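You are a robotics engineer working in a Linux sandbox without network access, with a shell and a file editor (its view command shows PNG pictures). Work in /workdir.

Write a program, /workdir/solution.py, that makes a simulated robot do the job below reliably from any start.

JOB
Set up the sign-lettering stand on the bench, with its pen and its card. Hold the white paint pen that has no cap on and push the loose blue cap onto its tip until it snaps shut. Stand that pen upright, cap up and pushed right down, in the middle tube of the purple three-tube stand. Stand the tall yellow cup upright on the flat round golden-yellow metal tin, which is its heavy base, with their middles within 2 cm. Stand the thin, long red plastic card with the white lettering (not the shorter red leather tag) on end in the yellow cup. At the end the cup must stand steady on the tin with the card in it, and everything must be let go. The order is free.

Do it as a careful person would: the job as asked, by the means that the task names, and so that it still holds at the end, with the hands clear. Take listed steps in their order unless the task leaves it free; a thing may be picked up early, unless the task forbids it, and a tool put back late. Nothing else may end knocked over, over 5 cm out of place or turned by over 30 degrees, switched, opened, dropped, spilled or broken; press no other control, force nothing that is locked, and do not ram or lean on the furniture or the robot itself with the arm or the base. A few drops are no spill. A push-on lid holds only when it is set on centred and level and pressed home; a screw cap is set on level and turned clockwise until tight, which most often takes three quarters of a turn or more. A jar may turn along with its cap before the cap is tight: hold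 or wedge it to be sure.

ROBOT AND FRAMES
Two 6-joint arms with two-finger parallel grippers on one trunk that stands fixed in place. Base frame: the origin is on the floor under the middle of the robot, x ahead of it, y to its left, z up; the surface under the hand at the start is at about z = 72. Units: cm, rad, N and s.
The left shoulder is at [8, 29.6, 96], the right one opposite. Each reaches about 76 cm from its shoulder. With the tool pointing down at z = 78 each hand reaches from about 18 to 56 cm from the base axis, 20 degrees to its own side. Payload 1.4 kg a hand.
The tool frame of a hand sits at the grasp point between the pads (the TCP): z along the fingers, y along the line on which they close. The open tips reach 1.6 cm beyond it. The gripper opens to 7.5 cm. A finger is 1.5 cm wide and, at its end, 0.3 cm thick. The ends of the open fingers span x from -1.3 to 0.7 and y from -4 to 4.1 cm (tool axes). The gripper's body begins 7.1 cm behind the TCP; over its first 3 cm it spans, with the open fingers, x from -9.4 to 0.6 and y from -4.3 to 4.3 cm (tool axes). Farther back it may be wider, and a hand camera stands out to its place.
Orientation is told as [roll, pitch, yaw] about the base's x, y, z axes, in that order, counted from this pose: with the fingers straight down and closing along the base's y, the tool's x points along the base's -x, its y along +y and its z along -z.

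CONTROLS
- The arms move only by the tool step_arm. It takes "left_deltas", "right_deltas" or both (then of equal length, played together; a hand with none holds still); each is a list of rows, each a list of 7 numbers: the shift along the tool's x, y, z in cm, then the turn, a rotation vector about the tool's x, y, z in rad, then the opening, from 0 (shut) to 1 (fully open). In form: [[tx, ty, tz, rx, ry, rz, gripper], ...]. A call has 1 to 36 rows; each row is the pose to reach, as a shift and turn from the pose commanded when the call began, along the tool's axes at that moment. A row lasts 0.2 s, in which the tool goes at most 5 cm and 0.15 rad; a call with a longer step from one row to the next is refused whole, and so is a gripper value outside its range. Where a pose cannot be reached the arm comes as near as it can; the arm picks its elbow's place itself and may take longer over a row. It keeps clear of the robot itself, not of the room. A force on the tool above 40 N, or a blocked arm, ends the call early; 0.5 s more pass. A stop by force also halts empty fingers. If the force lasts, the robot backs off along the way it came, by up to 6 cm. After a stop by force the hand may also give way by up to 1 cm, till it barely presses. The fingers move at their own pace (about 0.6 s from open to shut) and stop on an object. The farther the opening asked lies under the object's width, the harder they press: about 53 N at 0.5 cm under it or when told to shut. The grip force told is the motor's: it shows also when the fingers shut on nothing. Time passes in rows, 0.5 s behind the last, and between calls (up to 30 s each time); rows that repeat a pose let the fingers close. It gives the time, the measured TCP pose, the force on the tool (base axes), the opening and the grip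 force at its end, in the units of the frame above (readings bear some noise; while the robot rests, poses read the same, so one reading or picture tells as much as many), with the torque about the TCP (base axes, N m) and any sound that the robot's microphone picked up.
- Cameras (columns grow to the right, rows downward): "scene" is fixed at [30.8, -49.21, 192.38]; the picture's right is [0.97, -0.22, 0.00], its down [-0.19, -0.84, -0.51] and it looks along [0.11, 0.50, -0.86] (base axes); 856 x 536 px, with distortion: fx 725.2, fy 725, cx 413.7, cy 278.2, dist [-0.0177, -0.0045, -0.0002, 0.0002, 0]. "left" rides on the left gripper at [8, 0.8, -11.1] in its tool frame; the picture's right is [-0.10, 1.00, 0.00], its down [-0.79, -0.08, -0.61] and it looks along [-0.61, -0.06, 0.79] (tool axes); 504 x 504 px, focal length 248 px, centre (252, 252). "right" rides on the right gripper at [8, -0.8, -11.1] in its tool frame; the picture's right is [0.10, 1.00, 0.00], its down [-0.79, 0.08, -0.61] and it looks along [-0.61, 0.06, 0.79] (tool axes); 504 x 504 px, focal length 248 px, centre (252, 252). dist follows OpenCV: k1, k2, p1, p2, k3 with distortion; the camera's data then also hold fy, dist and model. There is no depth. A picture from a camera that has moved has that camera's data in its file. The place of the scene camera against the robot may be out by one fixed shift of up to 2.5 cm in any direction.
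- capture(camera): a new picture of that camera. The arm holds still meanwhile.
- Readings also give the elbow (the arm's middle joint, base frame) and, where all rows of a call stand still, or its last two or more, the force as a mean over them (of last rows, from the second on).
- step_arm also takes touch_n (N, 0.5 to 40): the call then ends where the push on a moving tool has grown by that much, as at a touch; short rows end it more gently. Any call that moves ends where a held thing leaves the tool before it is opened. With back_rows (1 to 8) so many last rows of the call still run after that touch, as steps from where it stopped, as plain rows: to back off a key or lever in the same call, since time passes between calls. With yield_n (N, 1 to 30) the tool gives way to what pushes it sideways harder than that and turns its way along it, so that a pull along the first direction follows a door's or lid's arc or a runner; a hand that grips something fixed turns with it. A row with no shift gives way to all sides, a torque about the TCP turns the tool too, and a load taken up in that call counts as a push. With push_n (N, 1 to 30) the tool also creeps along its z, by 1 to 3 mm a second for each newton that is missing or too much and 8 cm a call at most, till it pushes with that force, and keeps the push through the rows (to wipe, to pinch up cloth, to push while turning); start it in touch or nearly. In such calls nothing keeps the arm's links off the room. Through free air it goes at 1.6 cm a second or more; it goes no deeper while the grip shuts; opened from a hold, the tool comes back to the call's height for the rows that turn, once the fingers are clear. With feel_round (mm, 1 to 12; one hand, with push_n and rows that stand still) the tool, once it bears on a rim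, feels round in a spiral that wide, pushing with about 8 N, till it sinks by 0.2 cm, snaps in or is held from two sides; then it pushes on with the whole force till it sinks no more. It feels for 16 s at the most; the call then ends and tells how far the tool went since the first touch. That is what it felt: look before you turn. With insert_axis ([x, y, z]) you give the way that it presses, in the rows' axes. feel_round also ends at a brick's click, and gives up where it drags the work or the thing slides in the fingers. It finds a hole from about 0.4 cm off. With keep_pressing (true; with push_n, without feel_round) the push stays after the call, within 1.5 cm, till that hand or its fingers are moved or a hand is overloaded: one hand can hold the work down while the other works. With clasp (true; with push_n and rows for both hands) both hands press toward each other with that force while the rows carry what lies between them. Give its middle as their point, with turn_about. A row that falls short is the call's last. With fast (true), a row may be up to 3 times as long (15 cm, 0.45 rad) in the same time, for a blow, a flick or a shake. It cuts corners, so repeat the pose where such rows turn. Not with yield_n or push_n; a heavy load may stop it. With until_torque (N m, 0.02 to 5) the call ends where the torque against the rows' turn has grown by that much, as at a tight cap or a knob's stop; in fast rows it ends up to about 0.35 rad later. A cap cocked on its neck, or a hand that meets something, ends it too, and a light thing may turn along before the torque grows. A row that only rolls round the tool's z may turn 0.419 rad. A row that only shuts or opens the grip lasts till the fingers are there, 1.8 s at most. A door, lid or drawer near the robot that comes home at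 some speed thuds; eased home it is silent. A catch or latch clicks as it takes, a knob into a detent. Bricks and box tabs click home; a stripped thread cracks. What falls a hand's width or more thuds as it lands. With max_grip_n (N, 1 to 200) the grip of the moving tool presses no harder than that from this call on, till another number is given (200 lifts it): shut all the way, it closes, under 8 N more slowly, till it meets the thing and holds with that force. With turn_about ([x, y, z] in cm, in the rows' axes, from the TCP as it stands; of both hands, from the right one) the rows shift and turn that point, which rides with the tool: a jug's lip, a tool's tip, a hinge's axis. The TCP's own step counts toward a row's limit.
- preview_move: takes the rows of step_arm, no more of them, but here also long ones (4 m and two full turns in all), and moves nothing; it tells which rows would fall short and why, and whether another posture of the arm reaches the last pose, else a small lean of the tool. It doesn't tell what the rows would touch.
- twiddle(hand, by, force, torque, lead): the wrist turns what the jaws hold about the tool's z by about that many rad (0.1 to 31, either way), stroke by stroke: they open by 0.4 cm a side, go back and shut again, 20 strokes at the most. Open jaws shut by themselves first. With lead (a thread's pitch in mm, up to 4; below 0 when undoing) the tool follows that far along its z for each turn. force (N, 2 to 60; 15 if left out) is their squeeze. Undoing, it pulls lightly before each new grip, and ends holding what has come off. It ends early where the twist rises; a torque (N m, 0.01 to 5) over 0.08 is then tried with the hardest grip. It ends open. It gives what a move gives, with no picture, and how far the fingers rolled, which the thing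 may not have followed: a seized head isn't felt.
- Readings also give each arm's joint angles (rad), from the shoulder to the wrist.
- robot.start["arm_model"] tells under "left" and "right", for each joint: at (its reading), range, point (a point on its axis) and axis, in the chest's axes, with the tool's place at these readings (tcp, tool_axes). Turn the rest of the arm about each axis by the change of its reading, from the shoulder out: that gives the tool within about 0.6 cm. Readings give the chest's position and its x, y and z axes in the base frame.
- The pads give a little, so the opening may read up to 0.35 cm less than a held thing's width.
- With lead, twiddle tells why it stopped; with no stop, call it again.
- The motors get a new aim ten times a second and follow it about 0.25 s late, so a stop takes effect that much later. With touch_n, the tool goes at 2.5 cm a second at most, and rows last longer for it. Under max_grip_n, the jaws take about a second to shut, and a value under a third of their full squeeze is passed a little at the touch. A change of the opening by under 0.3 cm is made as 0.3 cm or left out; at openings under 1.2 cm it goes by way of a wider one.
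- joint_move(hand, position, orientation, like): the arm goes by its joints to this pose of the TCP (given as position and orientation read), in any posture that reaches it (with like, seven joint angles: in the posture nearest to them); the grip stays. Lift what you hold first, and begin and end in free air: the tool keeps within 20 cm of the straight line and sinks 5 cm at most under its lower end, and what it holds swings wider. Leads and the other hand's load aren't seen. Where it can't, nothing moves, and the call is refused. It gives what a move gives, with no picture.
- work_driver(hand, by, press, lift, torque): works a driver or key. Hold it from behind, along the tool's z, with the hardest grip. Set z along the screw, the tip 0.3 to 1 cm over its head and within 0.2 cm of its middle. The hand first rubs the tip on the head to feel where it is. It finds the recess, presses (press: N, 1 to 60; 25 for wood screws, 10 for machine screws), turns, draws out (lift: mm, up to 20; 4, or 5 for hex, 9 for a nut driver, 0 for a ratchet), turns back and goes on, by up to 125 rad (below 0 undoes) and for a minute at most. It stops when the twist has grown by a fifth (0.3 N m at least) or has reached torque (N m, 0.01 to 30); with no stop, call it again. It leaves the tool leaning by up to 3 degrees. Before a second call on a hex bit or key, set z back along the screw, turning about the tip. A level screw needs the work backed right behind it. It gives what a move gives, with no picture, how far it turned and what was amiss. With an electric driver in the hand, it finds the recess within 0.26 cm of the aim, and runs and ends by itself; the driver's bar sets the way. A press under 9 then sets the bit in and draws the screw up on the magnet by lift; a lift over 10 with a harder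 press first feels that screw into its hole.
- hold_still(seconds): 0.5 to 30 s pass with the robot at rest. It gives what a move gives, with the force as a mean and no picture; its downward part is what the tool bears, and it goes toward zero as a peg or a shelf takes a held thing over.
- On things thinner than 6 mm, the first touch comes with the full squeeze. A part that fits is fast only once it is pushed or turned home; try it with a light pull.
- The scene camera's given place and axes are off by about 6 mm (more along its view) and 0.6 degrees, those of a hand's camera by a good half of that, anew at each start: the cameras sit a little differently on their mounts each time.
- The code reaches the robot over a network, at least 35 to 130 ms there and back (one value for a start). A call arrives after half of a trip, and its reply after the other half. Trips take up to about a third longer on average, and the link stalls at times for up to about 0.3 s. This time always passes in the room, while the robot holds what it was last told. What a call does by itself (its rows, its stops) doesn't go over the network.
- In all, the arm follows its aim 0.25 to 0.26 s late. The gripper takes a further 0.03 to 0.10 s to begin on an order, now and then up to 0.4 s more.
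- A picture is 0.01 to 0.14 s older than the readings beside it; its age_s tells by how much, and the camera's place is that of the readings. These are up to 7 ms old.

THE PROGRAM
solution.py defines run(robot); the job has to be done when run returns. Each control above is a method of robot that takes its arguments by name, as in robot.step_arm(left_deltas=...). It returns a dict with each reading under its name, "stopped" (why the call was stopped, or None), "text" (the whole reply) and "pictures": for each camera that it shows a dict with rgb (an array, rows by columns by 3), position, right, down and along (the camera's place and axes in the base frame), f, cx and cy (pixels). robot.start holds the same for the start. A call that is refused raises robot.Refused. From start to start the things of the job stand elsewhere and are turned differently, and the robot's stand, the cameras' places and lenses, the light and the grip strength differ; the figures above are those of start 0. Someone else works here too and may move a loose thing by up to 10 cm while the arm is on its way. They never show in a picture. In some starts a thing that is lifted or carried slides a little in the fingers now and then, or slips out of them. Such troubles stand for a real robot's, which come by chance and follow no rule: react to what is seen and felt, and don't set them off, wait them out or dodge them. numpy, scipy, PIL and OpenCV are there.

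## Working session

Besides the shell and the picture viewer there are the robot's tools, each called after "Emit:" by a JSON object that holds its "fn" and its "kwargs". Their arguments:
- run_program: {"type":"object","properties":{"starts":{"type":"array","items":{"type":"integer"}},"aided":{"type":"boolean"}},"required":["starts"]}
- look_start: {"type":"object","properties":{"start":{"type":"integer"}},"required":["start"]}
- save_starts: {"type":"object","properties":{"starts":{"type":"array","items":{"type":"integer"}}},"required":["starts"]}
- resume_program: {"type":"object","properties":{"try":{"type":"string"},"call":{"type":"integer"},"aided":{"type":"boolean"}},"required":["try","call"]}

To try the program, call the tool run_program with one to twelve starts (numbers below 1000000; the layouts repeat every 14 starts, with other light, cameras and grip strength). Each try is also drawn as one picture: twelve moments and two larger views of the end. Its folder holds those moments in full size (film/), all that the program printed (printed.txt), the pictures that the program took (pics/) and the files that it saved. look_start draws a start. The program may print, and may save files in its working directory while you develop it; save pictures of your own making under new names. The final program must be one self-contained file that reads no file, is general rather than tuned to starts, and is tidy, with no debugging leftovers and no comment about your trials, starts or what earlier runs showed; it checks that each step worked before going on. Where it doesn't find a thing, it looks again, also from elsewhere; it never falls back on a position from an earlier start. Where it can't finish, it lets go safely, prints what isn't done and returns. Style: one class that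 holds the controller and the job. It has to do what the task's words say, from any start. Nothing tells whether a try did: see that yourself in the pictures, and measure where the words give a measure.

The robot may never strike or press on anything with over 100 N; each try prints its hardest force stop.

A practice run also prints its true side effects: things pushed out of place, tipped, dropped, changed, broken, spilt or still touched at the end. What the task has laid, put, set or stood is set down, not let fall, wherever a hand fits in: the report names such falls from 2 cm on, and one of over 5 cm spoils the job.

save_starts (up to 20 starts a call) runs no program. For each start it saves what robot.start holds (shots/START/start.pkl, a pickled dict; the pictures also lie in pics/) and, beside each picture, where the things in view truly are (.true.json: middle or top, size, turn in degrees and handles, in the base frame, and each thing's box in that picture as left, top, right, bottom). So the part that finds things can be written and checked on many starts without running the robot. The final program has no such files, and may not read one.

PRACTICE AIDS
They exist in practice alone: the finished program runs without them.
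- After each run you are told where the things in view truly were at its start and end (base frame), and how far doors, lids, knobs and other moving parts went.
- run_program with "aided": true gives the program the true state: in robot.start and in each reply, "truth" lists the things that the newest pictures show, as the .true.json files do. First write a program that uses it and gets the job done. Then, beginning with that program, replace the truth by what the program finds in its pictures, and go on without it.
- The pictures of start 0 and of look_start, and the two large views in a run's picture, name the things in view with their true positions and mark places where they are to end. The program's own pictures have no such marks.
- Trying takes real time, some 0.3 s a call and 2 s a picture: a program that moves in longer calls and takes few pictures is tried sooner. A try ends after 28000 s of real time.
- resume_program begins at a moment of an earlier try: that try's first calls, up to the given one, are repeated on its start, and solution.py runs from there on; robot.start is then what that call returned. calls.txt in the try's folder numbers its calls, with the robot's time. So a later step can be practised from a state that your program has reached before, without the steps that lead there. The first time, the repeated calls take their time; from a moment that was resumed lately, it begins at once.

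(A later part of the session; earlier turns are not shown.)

View /workdir/runs/031_start5006/film.png

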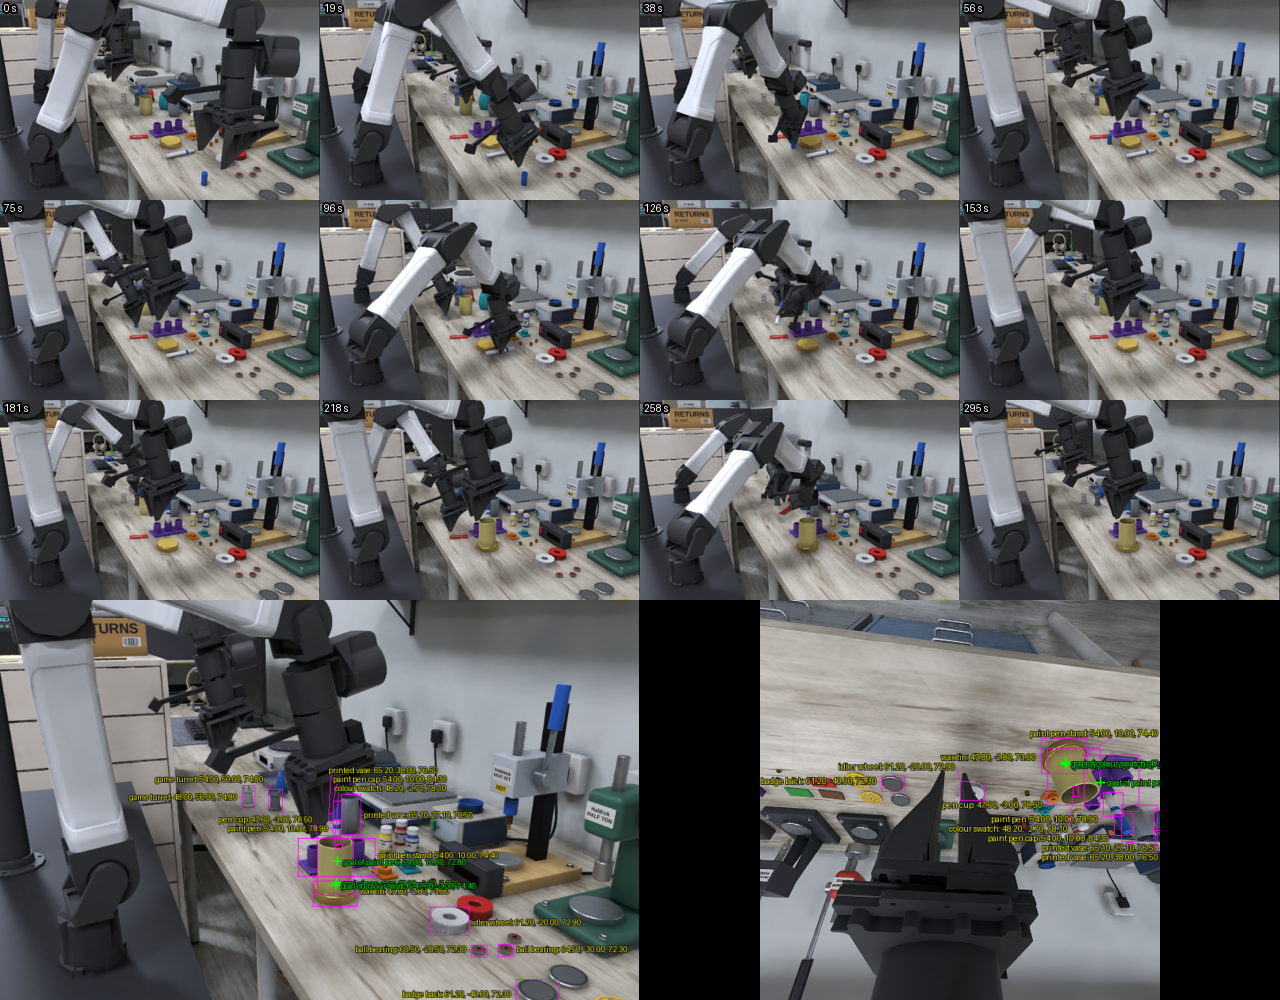

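```bash
cd /workdir && sed -n 1,500p solution.py
```

```text
"""Sets up the sign-lettering stand.

The left hand holds the cap and the right hand the pen while the two are pushed together. The left hand then
stands the pen in the middle tube and the cup on the tin, and hands the card over to be lowered into the cup.
Things are found by fitting their outlines in the hand cameras' pictures. One Kalman filter keeps the poses
of the things together with the errors of the arms' readings. Poses are 4 x 4 matrices, lengths are in cm.
"""

from itertools import product
from types import SimpleNamespace as Record

import cv2
import numpy as np
from numpy.linalg import inv, norm
from scipy.spatial import ConvexHull
from scipy.spatial.transform import Rotation

X, Y, Z = np.eye(3)
BENCH = 72.0
TRUNK_FRONT = 17.5  # how near a hand may come to the plate that bears the shoulders
FULL_OPENING = 7.5
JOINTS = [0, 1, 3, 4, 5, 6]
STIFFNESS = 100 * np.array([80, 80, 80, 10, 10, 10])  # N cm per rad
FRICTION_LAG = np.radians([0.2, 0.5, 0.3, 0.22, 0.25, 0.25])
JOINT_OFFSET = np.radians([1.0, 1.2, 1.5, 4.0, 2.5, 3.0])
JOINT_PLAY = np.radians([0.15, 0.2, 0.25, 0.4, 0.35, 0.4])
ON_BENCH = (5, 5, 0.04, 0.003, 0.003, 0.6)  # how far a thing may stray: shifts in cm, turns in rad
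PROPPED = (5, 5, 0.8, 0.15, 0.15, 0.6)
ON_SUPPORT = (1.5, 1.5, 0.1, 0.01, 0.01, 0)
IN_SUPPORT = (0.5, 0.5, 0.3, 0.15, 0.15, 0.3)
IN_HAND = (0.4, 0.08, 0.4, 0.03, 0.12, 0.03)
HOVER = 3.5  # a load is carried this high over what it passes, in case it sinks in the fingers
RETREAT = 7.0  # the fingers come from so far back, and go back as far
TILTS = np.array([33, 37, 41, 45])  # of a grip from above: the more the hand is tilted, the farther it reaches
PADS = np.array([-0.2, 0, 1.1])  # where the fingers bear on a thing, in tool axes
JOINT_TRAVEL = np.array([60, 55, 50, 25, 22, 5])  # how far each joint may carry the tool, in cm per rad
MOST_ATTEMPTS = 14  # at all the steps of the job together

# A finger's outline in tool axes; y counts outward from its inner face.
FINGER = np.array([[0.66, 2.2, -4.5], [0.66, 1.14, -2], [0.66, 0.74, -1], [0.66, 0.28, 1.63], [0.66, 0, 1.63],
                   [-0.43, 0, 1.63], [-1.87, 0, 0], [-2.71, 0, -1.5], [-5.58, 0, -4]])
LAST_ROW = 322  # the gripper's body fills the picture below this row
LAST_FINGER_ROW = 292  # the fingers' outline is plain down to this row
# Each colour's hue and its span, its least saturation, and how much of that it loses in shade and in glare.
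HUES = {"blue": (220, 16, 0.45, 0.8, 0), "red": (0, 14, 0.5, 0, 1.5), "purple": (268, 18, 0.35, 0, 0),
        "yellow": (48, 12, 0.25, 0, 0)}
NO_MATCH = Record(quality=0, share=0)
OPPONENT = np.array([[0.4, 0.4, 0.4], [1.4, -1.4, 0], [0.8, 0.8, -1.6]], np.float32)

# Measures along each thing's own z, from its middle.
PEN_TAIL, PEN_BAND, PEN_SHOULDER, PEN_NECK, PEN_TIP = -6.12, (1.44, 2.28), 3.26, 5.06, 6.17
PEN_RADIUS, CAP_RADIUS, CAP_BORE, CAP_END = 0.79, 0.86, 0.56, 2.0
CAP_SEAT = PEN_SHOULDER + CAP_END
CARD_THICKNESS = 0.3


def rot(vector):
    vector = np.array(vector, float)
    return Rotation.from_rotvec(vector.reshape(-1, 3)).as_matrix().reshape(vector.shape + (3,))


def pose(place=(0, 0, 0), axes=np.eye(3)):
    place = np.asarray(place, float)
    result = np.zeros(np.broadcast_shapes(place.shape[:-1], axes.shape[:-2]) + (4, 4))
    result[..., :3, :3], result[..., :3, 3], result[..., 3, 3] = axes, place, 1
    return result


def turn(axis, degrees):
    return pose(axes=rot(np.multiply.outer(np.radians(degrees), axis)))


def hand_pose(place, yaw, tilt):
    """Fingers down, then tilted away from the camera's side, then turned about the vertical."""
    return pose(place) @ turn(Z, yaw) @ turn(Y, 180 - np.asarray(tilt))


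def apply(frame, points):
    return points @ frame[:3, :3].T + frame[:3, 3]


def twist(start, end):
    """The shift and the rotation vector that lead from one pose to another."""
    return np.r_[end[:3, 3] - start[:3, 3], Rotation.from_matrix(end[:3, :3] @ start[:3, :3].T).as_rotvec()]


def nudge(frame, step):
    return pose(frame[:3, 3] + step[:3], rot(step[3:]) @ frame[:3, :3])


def swing(start, end):
    """The smallest rotation vector that turns one direction into another."""
    axis = np.cross(start, end)
    return axis / (norm(axis) + 1e-12) * np.arctan2(norm(axis), start @ end)


def heading(vector):
    return np.degrees(np.arctan2(vector[1], vector[0]))


def grid(*values):
    return np.array(list(product(*values)), float).T


def ramp(value, zero, one):
    return np.clip((value - zero) / (one - zero), 0, 1)


def solid(corners, colour=None):
    """A convex body: its corners, its bounding planes and a sparse cover of its edges with points."""
    hull = ConvexHull(corners)
    ends = corners[np.vstack([hull.simplices[:, pair] for pair in ([0, 1], [1, 2], [0, 2])])]
    points = np.vstack([ends[:, 0] * share + ends[:, 1] * (1 - share) for share in np.linspace(0, 1, 9)])
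    points = points[np.unique(np.floor(points / 1.3), axis=0, return_index=True)[1]]
    return Record(corners=corners, colour=colour, planes=np.unique(hull.equations.round(4), axis=0),
                  cover=np.vstack([points, corners[:: 1 + len(corners) // 24]]))


def lathe(profile, colour=None, x=0.0):
    angle = np.arange(36) * np.pi / 18
    rings = [np.c_[x + radius * np.cos(angle), radius * np.sin(angle), np.full(36, z)] for radius, z in profile]
    return solid(np.vstack(rings), colour)


def block(xs, ys, zs, colour=None):
    return solid(grid(xs, ys, zs).T, colour)


def distances(points, bodies):
    """How far each point lies outside of these convex bodies, each given with its pose; 5 cm if none is near."""
    room = np.full(points.shape[:-1], 5.0)
    for frame, part in bodies:
        corners = apply(frame, part.corners)
        near = ((points > corners.min(0) - 3) & (points < corners.max(0) + 3)).all(-1)
        if near.any():
            planes = part.planes @ inv(frame)
            room[near] = np.minimum(room[near], (points[near] @ planes[:, :3].T + planes[:, 3]).max(1))
    return room


def cover(thing):
    return np.vstack([part.cover for part in thing.parts])


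def cap_body(z):
    return lathe([(CAP_RADIUS, z - CAP_END), (CAP_RADIUS, z + CAP_END - 0.18), (0.68, z + CAP_END)], "blue")


def catalogue():
    """The things of the job. A rest is a way to lie on the bench, the usual one first. Mark and patch are the
    middle of the thing's colour and the range of its area as seen, in square cm. A thing is held at its handle and
    stood with its foot on its support's seat; it has to pass the support's rim within the tolerance. A mouth is
    given by its height, a radius on its rim and one inside, and how many times brighter the rim is at the least."""
    def upright(height):
        return pose(height * Z)

    def lying(height):
        return pose(height * Z) @ turn(Y, 90)

    barrel = lathe([(PEN_RADIUS, PEN_TAIL), (PEN_RADIUS, PEN_SHOULDER - 0.13), (0.65, PEN_SHOULDER)], "white")
    neck = lathe([(0.52, PEN_SHOULDER), (0.52, PEN_NECK - 0.12), (0.4, PEN_NECK)], "white")
    nib = lathe([(0.21, PEN_NECK), (0.08, PEN_TIP)], "blue")
    tubes = [lathe([(1.53, -2.2), (1.53, 2.35)], "purple", x) for x in (-5, 0, 5)]
    plate = block((-7.4, 7.4), (-3.42, 3.42), (-2.4, -1.8), "purple")
    tin = lathe([(4.16, -1), (4.16, 0.57), (3.73, 1)], "yellow")
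    cup = lathe([(3.2, -4.5), (3.2, 4.5)], "yellow")
    card = block((-0.15, 0.15), (-1.47, 1.47), (-3.73, 3.73), "red")
    plain = dict(mark=np.zeros(3), round=True, mouth=None, landmarks=(), width=None, support=None, pose=None,
                 holder=None, freedom=np.zeros((6, 6)), doubt=0)
    things = {name: Record(**{**plain, "name": name, **traits}) for name, traits in {
        "stand": dict(parts=[plate] + tubes, colour="purple", rests=[upright(2.4)], patch=(25, 200), mark=-Z,
                      round=False, rim=2.35, seat=-1.6, tolerance=0.15),
        "tin": dict(parts=[tin], colour="yellow", rests=[upright(1)], patch=(15, 180), rim=1, seat=1, tolerance=0.4),
        "cup": dict(parts=[cup], colour="yellow", rests=[upright(4.5), lying(3.2)], patch=(15, 180),
                    mouth=(4.5, 3.03, 2.4, 1.17), width=6.4, handle=1.6, foot=-4.5, rim=4.5, seat=-4.1, tolerance=0.4),
        "card": dict(parts=[card], colour="red", rests=[lying(0.16), lying(1.47) @ turn(Z, 90)], patch=(3, 32),
                     round=False, landmarks=(-3.73, 3.73), width=2.95, handle=2.8, foot=-3.73),
        "pen": dict(parts=[barrel, neck, nib], colour="blue", rests=[lying(0.8)], patch=(0.35, 2.6), mark=1.86 * Z,
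                    landmarks=PEN_BAND, width=2 * PEN_RADIUS, handle=CAP_SEAT + 1.3, foot=PEN_TAIL),
        "cap": dict(parts=[cap_body(0)], colour="blue", rests=[upright(CAP_END), lying(0.87)], patch=(1.5, 12),
                    mouth=(-CAP_END, 0.68, 0.3, 1.8), width=2 * CAP_RADIUS, handle=1.3),
    }.items()}
    for name, support in (("pen", "stand"), ("cup", "tin"), ("card", "cup")):
        things[name].support = things[support]
    return things


def gripper_parts():
    """The two convex pieces of a finger on the +y side, and the fixed parts of a hand."""
    def piece(sections):
        return solid(np.array([[x, y, z] for z, back, thick in sections for x in (0.66, back) for y in (0, thick)]))

    finger = [piece([(1.63, -0.43, 0.28), (0, -1.87, 0.56), (-1.5, -2.71, 0.9)]),
              piece([(-1.5, -2.71, 0.9), (-4.5, -6.2, 2.2), (-6.8, -9.2, 2.4)])]
    fixed = [block((-9.4, 0.7), (-4.8, 4.8), (-11, -6.8)), lathe([(3.6, -26), (3.6, -11)], x=-4.4),
             block((0, 9.8), (-2.6, 2.6), (-14, -9.3))]
    return finger, fixed


def project(view, points):
    return points[:, :2] / np.maximum(points[:, 2:], 0.5) * view.focal + view.centre


def sample(image, pixels):
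    pixels = pixels.astype(np.float32)
    return cv2.remap(image, pixels[..., 0], pixels[..., 1], cv2.INTER_LINEAR, borderMode=cv2.BORDER_REPLICATE)


def develop(picture, gain):
    """The picture in balanced colours, with a map for each colour that tells how much a pixel looks like it."""
    rgb = cv2.GaussianBlur(picture["rgb"].astype(np.float32) * gain, (0, 0), 0.7)
    hue, saturation, value = cv2.split(cv2.cvtColor(cv2.GaussianBlur(rgb, (0, 0), 0.7), cv2.COLOR_RGB2HSV))
    like = {}
    for name, (middle, span, least, shade, glare) in HUES.items():
        right_hue = ramp(np.abs((hue - middle + 180) % 360 - 180), span + 4, span - 4)
        restored = saturation * (1 + shade * ramp(value, 90, 60) + glare * ramp(value, 100, 150))
        like[name] = right_hue * ramp(value, 20, 35) * ramp(restored, least - 0.08, least + 0.08)
    like["dark"] = ramp(value, 105, 75) * ramp(saturation, 0.4, 0.25)
    like["bore"] = like["blue"]
    like["white"] = ramp(saturation, 0.35, 0.25) * ramp(value, 45, 65)
    warmth = cv2.GaussianBlur(rgb[..., 0] - rgb[..., 2], (0, 0), 1.0) / (value + 5)
    return Record(opponent=rgb @ OPPONENT.T, like=like, warmth=warmth, blobs={}, focal=picture["f"],
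                  centre=np.array([picture["cx"], picture["cy"]]))


def blobs(view, colour):
    """The middles and areas of the patches of one colour."""
    if colour not in view.blobs:
        mask = (view.like[colour][:LAST_ROW] > 0.5).astype(np.uint8)
        _, _, stats, middles = cv2.connectedComponentsWithStats(mask)
        view.blobs[colour] = [(middle, area) for middle, area in zip(middles[1:], stats[1:, 4]) if area >= 10]
    return view.blobs[colour]


def outline(view, thing, frame):
    """Points on the outline of a thing at this pose in the camera's axes, with their outward normals in the
    picture and the colour that lies inside of them."""
    shapes = []
    for part in thing.parts:
        corners = apply(frame, part.corners)
        corners = corners[cv2.convexHull(project(view, corners).astype(np.float32), returnPoints=False)[:, 0]]
        pixels = project(view, corners)
        sides = np.roll(pixels, -1, 0) - pixels
        lengths = norm(sides, axis=1) + 1e-9
        shapes.append((corners, pixels, sides[:, ::-1] * [1, -1] / lengths[:, None], lengths))
    points, normals, colours = [], [], []
    for index, (corners, _, outward, lengths) in enumerate(shapes):
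        run = np.r_[0, np.cumsum(lengths)]
        marks = np.arange(min(1.2, run[-1] / 2), run[-1], max(2.5, run[-1] / 160))
        side = np.clip(np.searchsorted(run, marks) - 1, 0, len(lengths) - 1)
        first, second, share = corners[side], np.roll(corners, -1, 0)[side], (marks - run[side]) / lengths[side]
        share = share * first[:, 2] / (share * first[:, 2] + (1 - share) * second[:, 2] + 1e-9)
        spots = first + (second - first) * share[:, None]
        free = np.ones(len(spots), bool)
        for other, (_, pixels, bounds, _) in enumerate(shapes):
            if other != index and thing.parts[other].colour == thing.parts[index].colour:
                beyond = (project(view, spots) @ bounds.T - (pixels * bounds).sum(1)).max(1)
                free &= beyond > (1.5 if other < index else -0.3)
        points.append(spots[free])
        normals.append(outward[side][free])
        colours += [thing.parts[index].colour] * free.sum()
    points, normals, colours = np.vstack(points), np.vstack(normals), np.array(colours)
    axis, angle = frame[:3, 2], np.arange(24) * np.pi / 12
    radial = np.c_[np.cos(angle), np.sin(angle)] @ frame[:3, :2].T
    rings = []
    if thing.name == "pen":
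        height = (points - frame[:3, 3]) @ axis
        colours = np.where((PEN_BAND[0] < height) & (height < PEN_BAND[1]), "blue", colours)
        rings = [(PEN_RADIUS, z, radial, way * axis, "blue") for z, way in zip(PEN_BAND, (-1, 1))]
    elif thing.name == "cap":
        rings = [(CAP_BORE, -CAP_END, -axis, -radial, "bore")]
    for radius, z, surface, outward, colour in rings:
        spots = frame[:3, 3] + radius * radial + z * axis
        facing, pixels = (surface * spots).sum(1) / norm(spots, axis=1) < -0.3, project(view, spots)
        across = (project(view, spots + 0.01 * np.cross(axis, radial)) - pixels)[:, ::-1] * [1, -1]
        across *= np.sign((across * (project(view, spots + 0.01 * outward) - pixels)).sum(1))[:, None]
        across /= norm(across, axis=1)[:, None] + 1e-12
        points, normals = np.vstack([points, spots[facing]]), np.vstack([normals, across[facing]])
        colours = np.append(colours, np.full(facing.sum(), colour))
    return points, normals, colours


def in_sight(view, points, screens):
    """Which points lie in the picture and behind none of the screens, each given by its bounding planes."""
    pixels = project(view, points)
    clear = (points[:, 2] > 3) & ((pixels > 5) & (pixels < [2 * view.centre[0] - 5, LAST_ROW])).all(1)
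    for planes in screens:
        slope = points @ planes[:, :3].T + 1e-9
        crossing = -planes[:, 3] / slope
        enter = np.where(slope < 0, crossing, 0).max(1)
        leave = np.where(slope > 0, crossing, 1).min(1)
        clear &= np.maximum(enter, 0) >= np.minimum(leave, 0.98)
    return clear


def back_to_front(view, thing, frame):
    """Whether the end of a hollow thing that faces the camera is open where this pose has it shut, or the reverse."""
    height, rim, inner, contrast = thing.mouth
    end, angle = -np.sign(frame[:3, 2] @ frame[:3, 3]) * abs(height), np.arange(24) * np.pi / 12
    circle = np.c_[np.cos(angle), np.sin(angle), np.zeros(24)]
    rings = [apply(frame, radius * circle + end * Z) for radius in (rim, inner)]
    middle = rings[0].mean(0)
    if -np.sign(end) * frame[:3, 2] @ middle < 0.33 * norm(middle) or not in_sight(view, rings[0], view.screens).all():
        return False
    on_rim, inside = (sample(view.opponent, project(view, ring)[None])[0, :, 0] + 3 for ring in rings)
    return (np.median(on_rim / inside) > contrast) != (end == height)


def find_edges(view, pixels, normals, colours, reach):
    """How far along its normal the edge of its colour lies from each pixel, and how sure that is: 1 if the
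    colours on its two sides are right, 0.5 for any edge close by where colour tells little, 0 for none."""
    steps = np.arange(-reach - 3, reach + 3.01, 0.5)
    lines = pixels[:, None] + normals[:, None] * steps[None, :, None]
    along = normals[:, None, ::-1] * [1, -1]
    shades = np.mean([sample(view.opponent, lines + side * along) for side in (-1, 0, 1)], 0)
    contrast = norm(shades[:, 8:-4] - shades[:, 4:-8], axis=2)
    like, white = np.zeros(lines.shape[:2], np.float32), colours == "white"
    for colour in set(colours):
        like[colours == colour] = sample(view.like[colour], lines[colours == colour])
    if white.any():
        warmth = sample(view.warmth, lines[white])
        like[white] *= ramp(warmth - min(0.05, np.percentile(warmth, 20)), 0.08, 0.04)
    steps, count, each = steps[6:-6], len(steps) - 12, np.arange(len(pixels))
    inside, outside = (np.mean([like[:, i:i + count] for i in range(first, first + 4)], 0) for first in (0, 9))
    border = inside * (1 - np.where(white, 0.6, 1)[:, None] * outside)
    faint = (white | (colours == "bore")) & (reach <= 4)
    best = (np.sqrt(contrast) * (border + 0.5 * faint[:, None]) * np.exp(-0.5 * (steps / reach) ** 2)).argmax(1)
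    for _ in range(3):
        best = np.clip(best, 1, count - 2)
        best += np.argmax([contrast[each, best + i] for i in (-1, 0, 1)], 0) - 1
    found = (best > 0) & (best < count - 1)
    best = np.clip(best, 1, count - 2)
    before, peak, after = (contrast[each, best + i] for i in (-1, 0, 1))
    offsets = steps[best] + 0.5 * np.clip(0.5 * (before - after) / (before - 2 * peak + after - 1e-6), -1, 1)
    return offsets, (found & (peak > 7)) * np.maximum(border[each, best] > 0.25, 0.5 * faint)


def edge_slopes(view, points, normals, pivot):
    """How the edges move along their normals as the points shift, and turn about the pivot."""
    shift = np.c_[normals, -(normals * points[:, :2]).sum(1) / points[:, 2]] * view.focal / points[:, 2:]
    return np.c_[shift, np.cross(points - pivot, shift)]


def arm_model(model, chest):
    """An arm's joints at the start, with the point where its last two axes meet."""
    at, limits, point, axis = (np.array(model[key], float)[JOINTS] for key in ("at", "range", "point", "axis"))
    point, axis = point + chest, axis / norm(axis, axis=1)[:, None]
    home = pose(model["tcp"] + chest, Rotation.from_matrix(np.array(model["tool_axes"]).T).as_matrix())
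    wrist = point[5] + axis[5] * ((point[4] - point[5]) @ axis[5])
    return Record(at=at, limits=limits, point=point, axis=axis, home=home, wrist=wrist)


def forward(arm, angles):
    """The tool's pose and the Jacobian at these joint angles."""
    frame, points, axes = pose(0 * angles[..., :3]), [], []
    turns = np.moveaxis(rot(arm.axis * (angles - arm.at)[..., None]), -3, 0)
    for point, axis, turned in zip(arm.point, arm.axis, turns):
        points.append(frame[..., :3, :] @ np.r_[point, 1])
        axes.append(frame[..., :3, :3] @ axis)
        frame = frame @ pose(point - turned @ point, turned)
    frame = frame @ arm.home
    return frame, np.moveaxis(np.concatenate([np.cross(axes, frame[..., :3, 3] - np.array(points)), axes], -1), 0, -1)


def strain(arm, angles, point, force):
    """How far the joints' aims must lead the joints for the hand to press with a force at a point."""
    frame, jacobian = forward(arm, angles)
    wrench = np.concatenate([force, np.cross(point - frame[..., :3, 3], force)], -1)
    return (wrench[..., None] * jacobian).sum(-2) / STIFFNESS


def inverse(arm, frames):
    """The joint angles for tool poses, and how far the elbow is from being stretched out (below 0: out of reach)."""
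    normal = arm.axis[1]

    def in_plane(vector):
        return vector @ (Z + 1j * np.cross(normal, Z))

    moved = frames.reshape(-1, 4, 4) @ inv(arm.home)
    wrist = moved[:, :3] @ np.r_[arm.wrist, 1] - arm.point[0]
    base = np.angle(wrist @ (X + 1j * Y) / ((arm.wrist - arm.point[0]) @ (X + 1j * Y)))
    undo = rot(np.outer(-base, Z))
    wrist, axes = (undo @ wrist[..., None])[..., 0], undo @ moved[:, :3, :3]
    last = axes @ arm.axis[5]
    bend = np.arccos(np.clip(last @ normal, -1, 1)) - np.arccos(arm.axis[5] @ normal)
    pitch = np.angle(in_plane(last) / in_plane(arm.axis[5]))
    span = in_plane(wrist - arm.point[1] + arm.point[0]) - in_plane(arm.wrist - arm.point[3]) * np.exp(1j * pitch)
    upper, lower = in_plane(arm.point[2] - arm.point[1]), in_plane(arm.point[3] - arm.point[2])
    cosine = (abs(span) ** 2 - abs(upper) ** 2 - abs(lower) ** 2) / (2 * abs(upper * lower))
    elbow = np.arccos(np.clip(cosine, -1, 1)) - np.angle(lower / upper)
    shoulder = np.angle(span / (upper + lower * np.exp(1j * elbow)))
    rest = (rot(np.outer(pitch, normal)) @ rot(np.outer(bend, arm.axis[4]))).swapaxes(1, 2) @ axes
    angles = arm.at + np.c_[base * arm.axis[0, 2], shoulder, elbow, pitch - shoulder - elbow, bend,
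                            Rotation.from_matrix(rest).as_rotvec() @ arm.axis[5]]
    angles[:, [3, 5]] = (angles[:, [3, 5]] + np.pi) % (2 * np.pi) - np.pi
    return angles, 2 * (0.96 - cosine)


class SignStand:
    """The controller of both arms and the job. A step that goes wrong raises RuntimeError and is begun again."""

    def __init__(self, robot):
        self.robot = robot
        self.finger, self.fixed = gripper_parts()
        self.things = list(catalogue().values())
        self.stand, self.tin, self.cup, self.card, self.pen, self.cap = self.things
        self.cov = np.zeros((66, 66))
        for index, thing in enumerate(self.things):
            thing.span = slice(30 + 6 * index, 36 + 6 * index)
        self.hands = self.left, self.right = self.make_hand("left", 1, 0), self.make_hand("right", -1, 15)
        self.heard, self.view, self.capped, self.card_in = "", None, False, False
        self.first_seen, self.failures, self.chance = {}, 0, np.random.default_rng(0)

    # ---------------------------------------------------------------- the arms' state

    def make_hand(self, name, side, first):
        """A hand's error is made of six joint offsets, the six joints' play and a shift."""
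        start = self.robot.start
        picture, reading = start["pictures"][name], self.reading(name, start)
        arm = arm_model(start["arm_model"][name], np.array(start["chest position"]))
        angles = inverse(arm, reading)[0][0]
        body = picture["rgb"][440:500, 215:290].mean((0, 1))
        hand = Record(name=name, side=side, arm=arm, angles=angles, aim=angles, error=np.zeros(15), load=None,
                      span=slice(first, first + 15), width=start[f"{name}_width"], opening=FULL_OPENING,
                      gain=(np.array([0.97, 1, 1.05]) * body[1] / body).astype(np.float32),
                      nominal_mount=inv(reading) @ self.camera_pose(picture))
        hand.mount = self.calibrate(hand, develop(picture, hand.gain))
        spread = np.diag(np.r_[JOINT_OFFSET, JOINT_PLAY, [0.6] * 3])
        spread[12:, :6] = -forward(arm, angles)[1][:3] * JOINT_OFFSET
        self.cov[hand.span, hand.span] = spread @ spread.T
        return hand

    @staticmethod
    def reading(name, reply):
        axes = Rotation.from_euler("xyz", reply[f"{name}_orientation"]).as_matrix()
        return pose(reply[f"{name}_position"], axes) @ turn(Y, 180)

    @staticmethod
    def camera_pose(picture):
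        axes = np.c_[picture["right"], picture["down"], picture["along"]]
        return pose(picture["position"], Rotation.from_matrix(axes).as_matrix())

    @staticmethod
    def calibrate(hand, view):
        """Finds where the camera really sits from the outline of the open fingers."""
        share = (np.arange(6) + 0.5)[:, None, None] / 6
        prior = np.diag(np.repeat([0.35, 0.005], 3) ** -2.0)
        frame = nominal = inv(hand.nominal_mount)
        for reach in (14, 10, 6, 4, 3, 2):
            weight, pull = prior.copy(), -prior @ twist(nominal, frame)
            for side in (1, -1):
                corners = apply(frame, (FINGER + Y * hand.width / 2) * [1, side, 1])
                points = (corners[:-1] * share + corners[1:] * (1 - share)).reshape(-1, 3)
                sides = np.tile(np.diff(project(view, corners), axis=0), (6, 1))
                normals = sides[:, ::-1] * [-side, side] / norm(sides, axis=1)[:, None]
                pixels = project(view, points)
                offsets, found = find_edges(view, pixels, normals, np.full(len(points), "dark"), reach)
                trust = found * (pixels[:, 1] < LAST_FINGER_ROW) * np.minimum(norm(sides, axis=1) / 9, 4)
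                trust /= 1 + (4 * offsets / reach) ** 2
                slopes = edge_slopes(view, points, normals, frame[:3, 3])
                weight += slopes.T @ (slopes * trust[:, None])
                pull += slopes.T @ (trust * offsets)
            frame = nudge(frame, np.linalg.solve(weight, pull))
        return inv(frame)

    def follow(self, hand, reading):
        """Takes a new reading in. What was known of the joints' play fades as they move."""
        angles = inverse(hand.arm, reading)[0][0]
        moved = np.abs(angles - hand.angles).sum()
        kept = np.exp(-moved / 0.6) * (0.9 if moved > 0.012 else 1)
        offsets = np.arange(6) + hand.span.start
        play = offsets + 6
        hand.angles = angles
        hand.error[6:12] *= kept
        self.cov[play] *= kept
        self.cov[:, play] *= kept
        self.cov[play, play] += JOINT_PLAY ** 2 * (1 - kept ** 2)
        self.cov[offsets, offsets] += 0.002 ** 2 * moved

    @staticmethod
    def kinematics(hand, angles):
        frame, jacobian = forward(hand.arm, angles + hand.error[:6] + hand.error[6:12])
        return pose(hand.error[12:]) @ frame, jacobian

    def tool(self, hand):
        """Where the tool truly is."""
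        return self.kinematics(hand, hand.angles)[0]

    @staticmethod
    def solve(hand, frames):
        """The joint readings that bring the tool to these true poses, and their margin to the arm's limits."""
        angles, stretch = inverse(hand.arm, pose(-hand.error[12:]) @ frames)
        angles -= hand.error[:6] + hand.error[6:12]
        margins = np.c_[angles - hand.arm.limits[:, 0], hand.arm.limits[:, 1] - angles, np.sin(angles[:, 4]) - 0.2]
        return angles, np.minimum(margins.min(1) - 0.02, stretch)

    def other(self, hand):
        return self.right if hand is self.left else self.left

    def where(self, thing):
```

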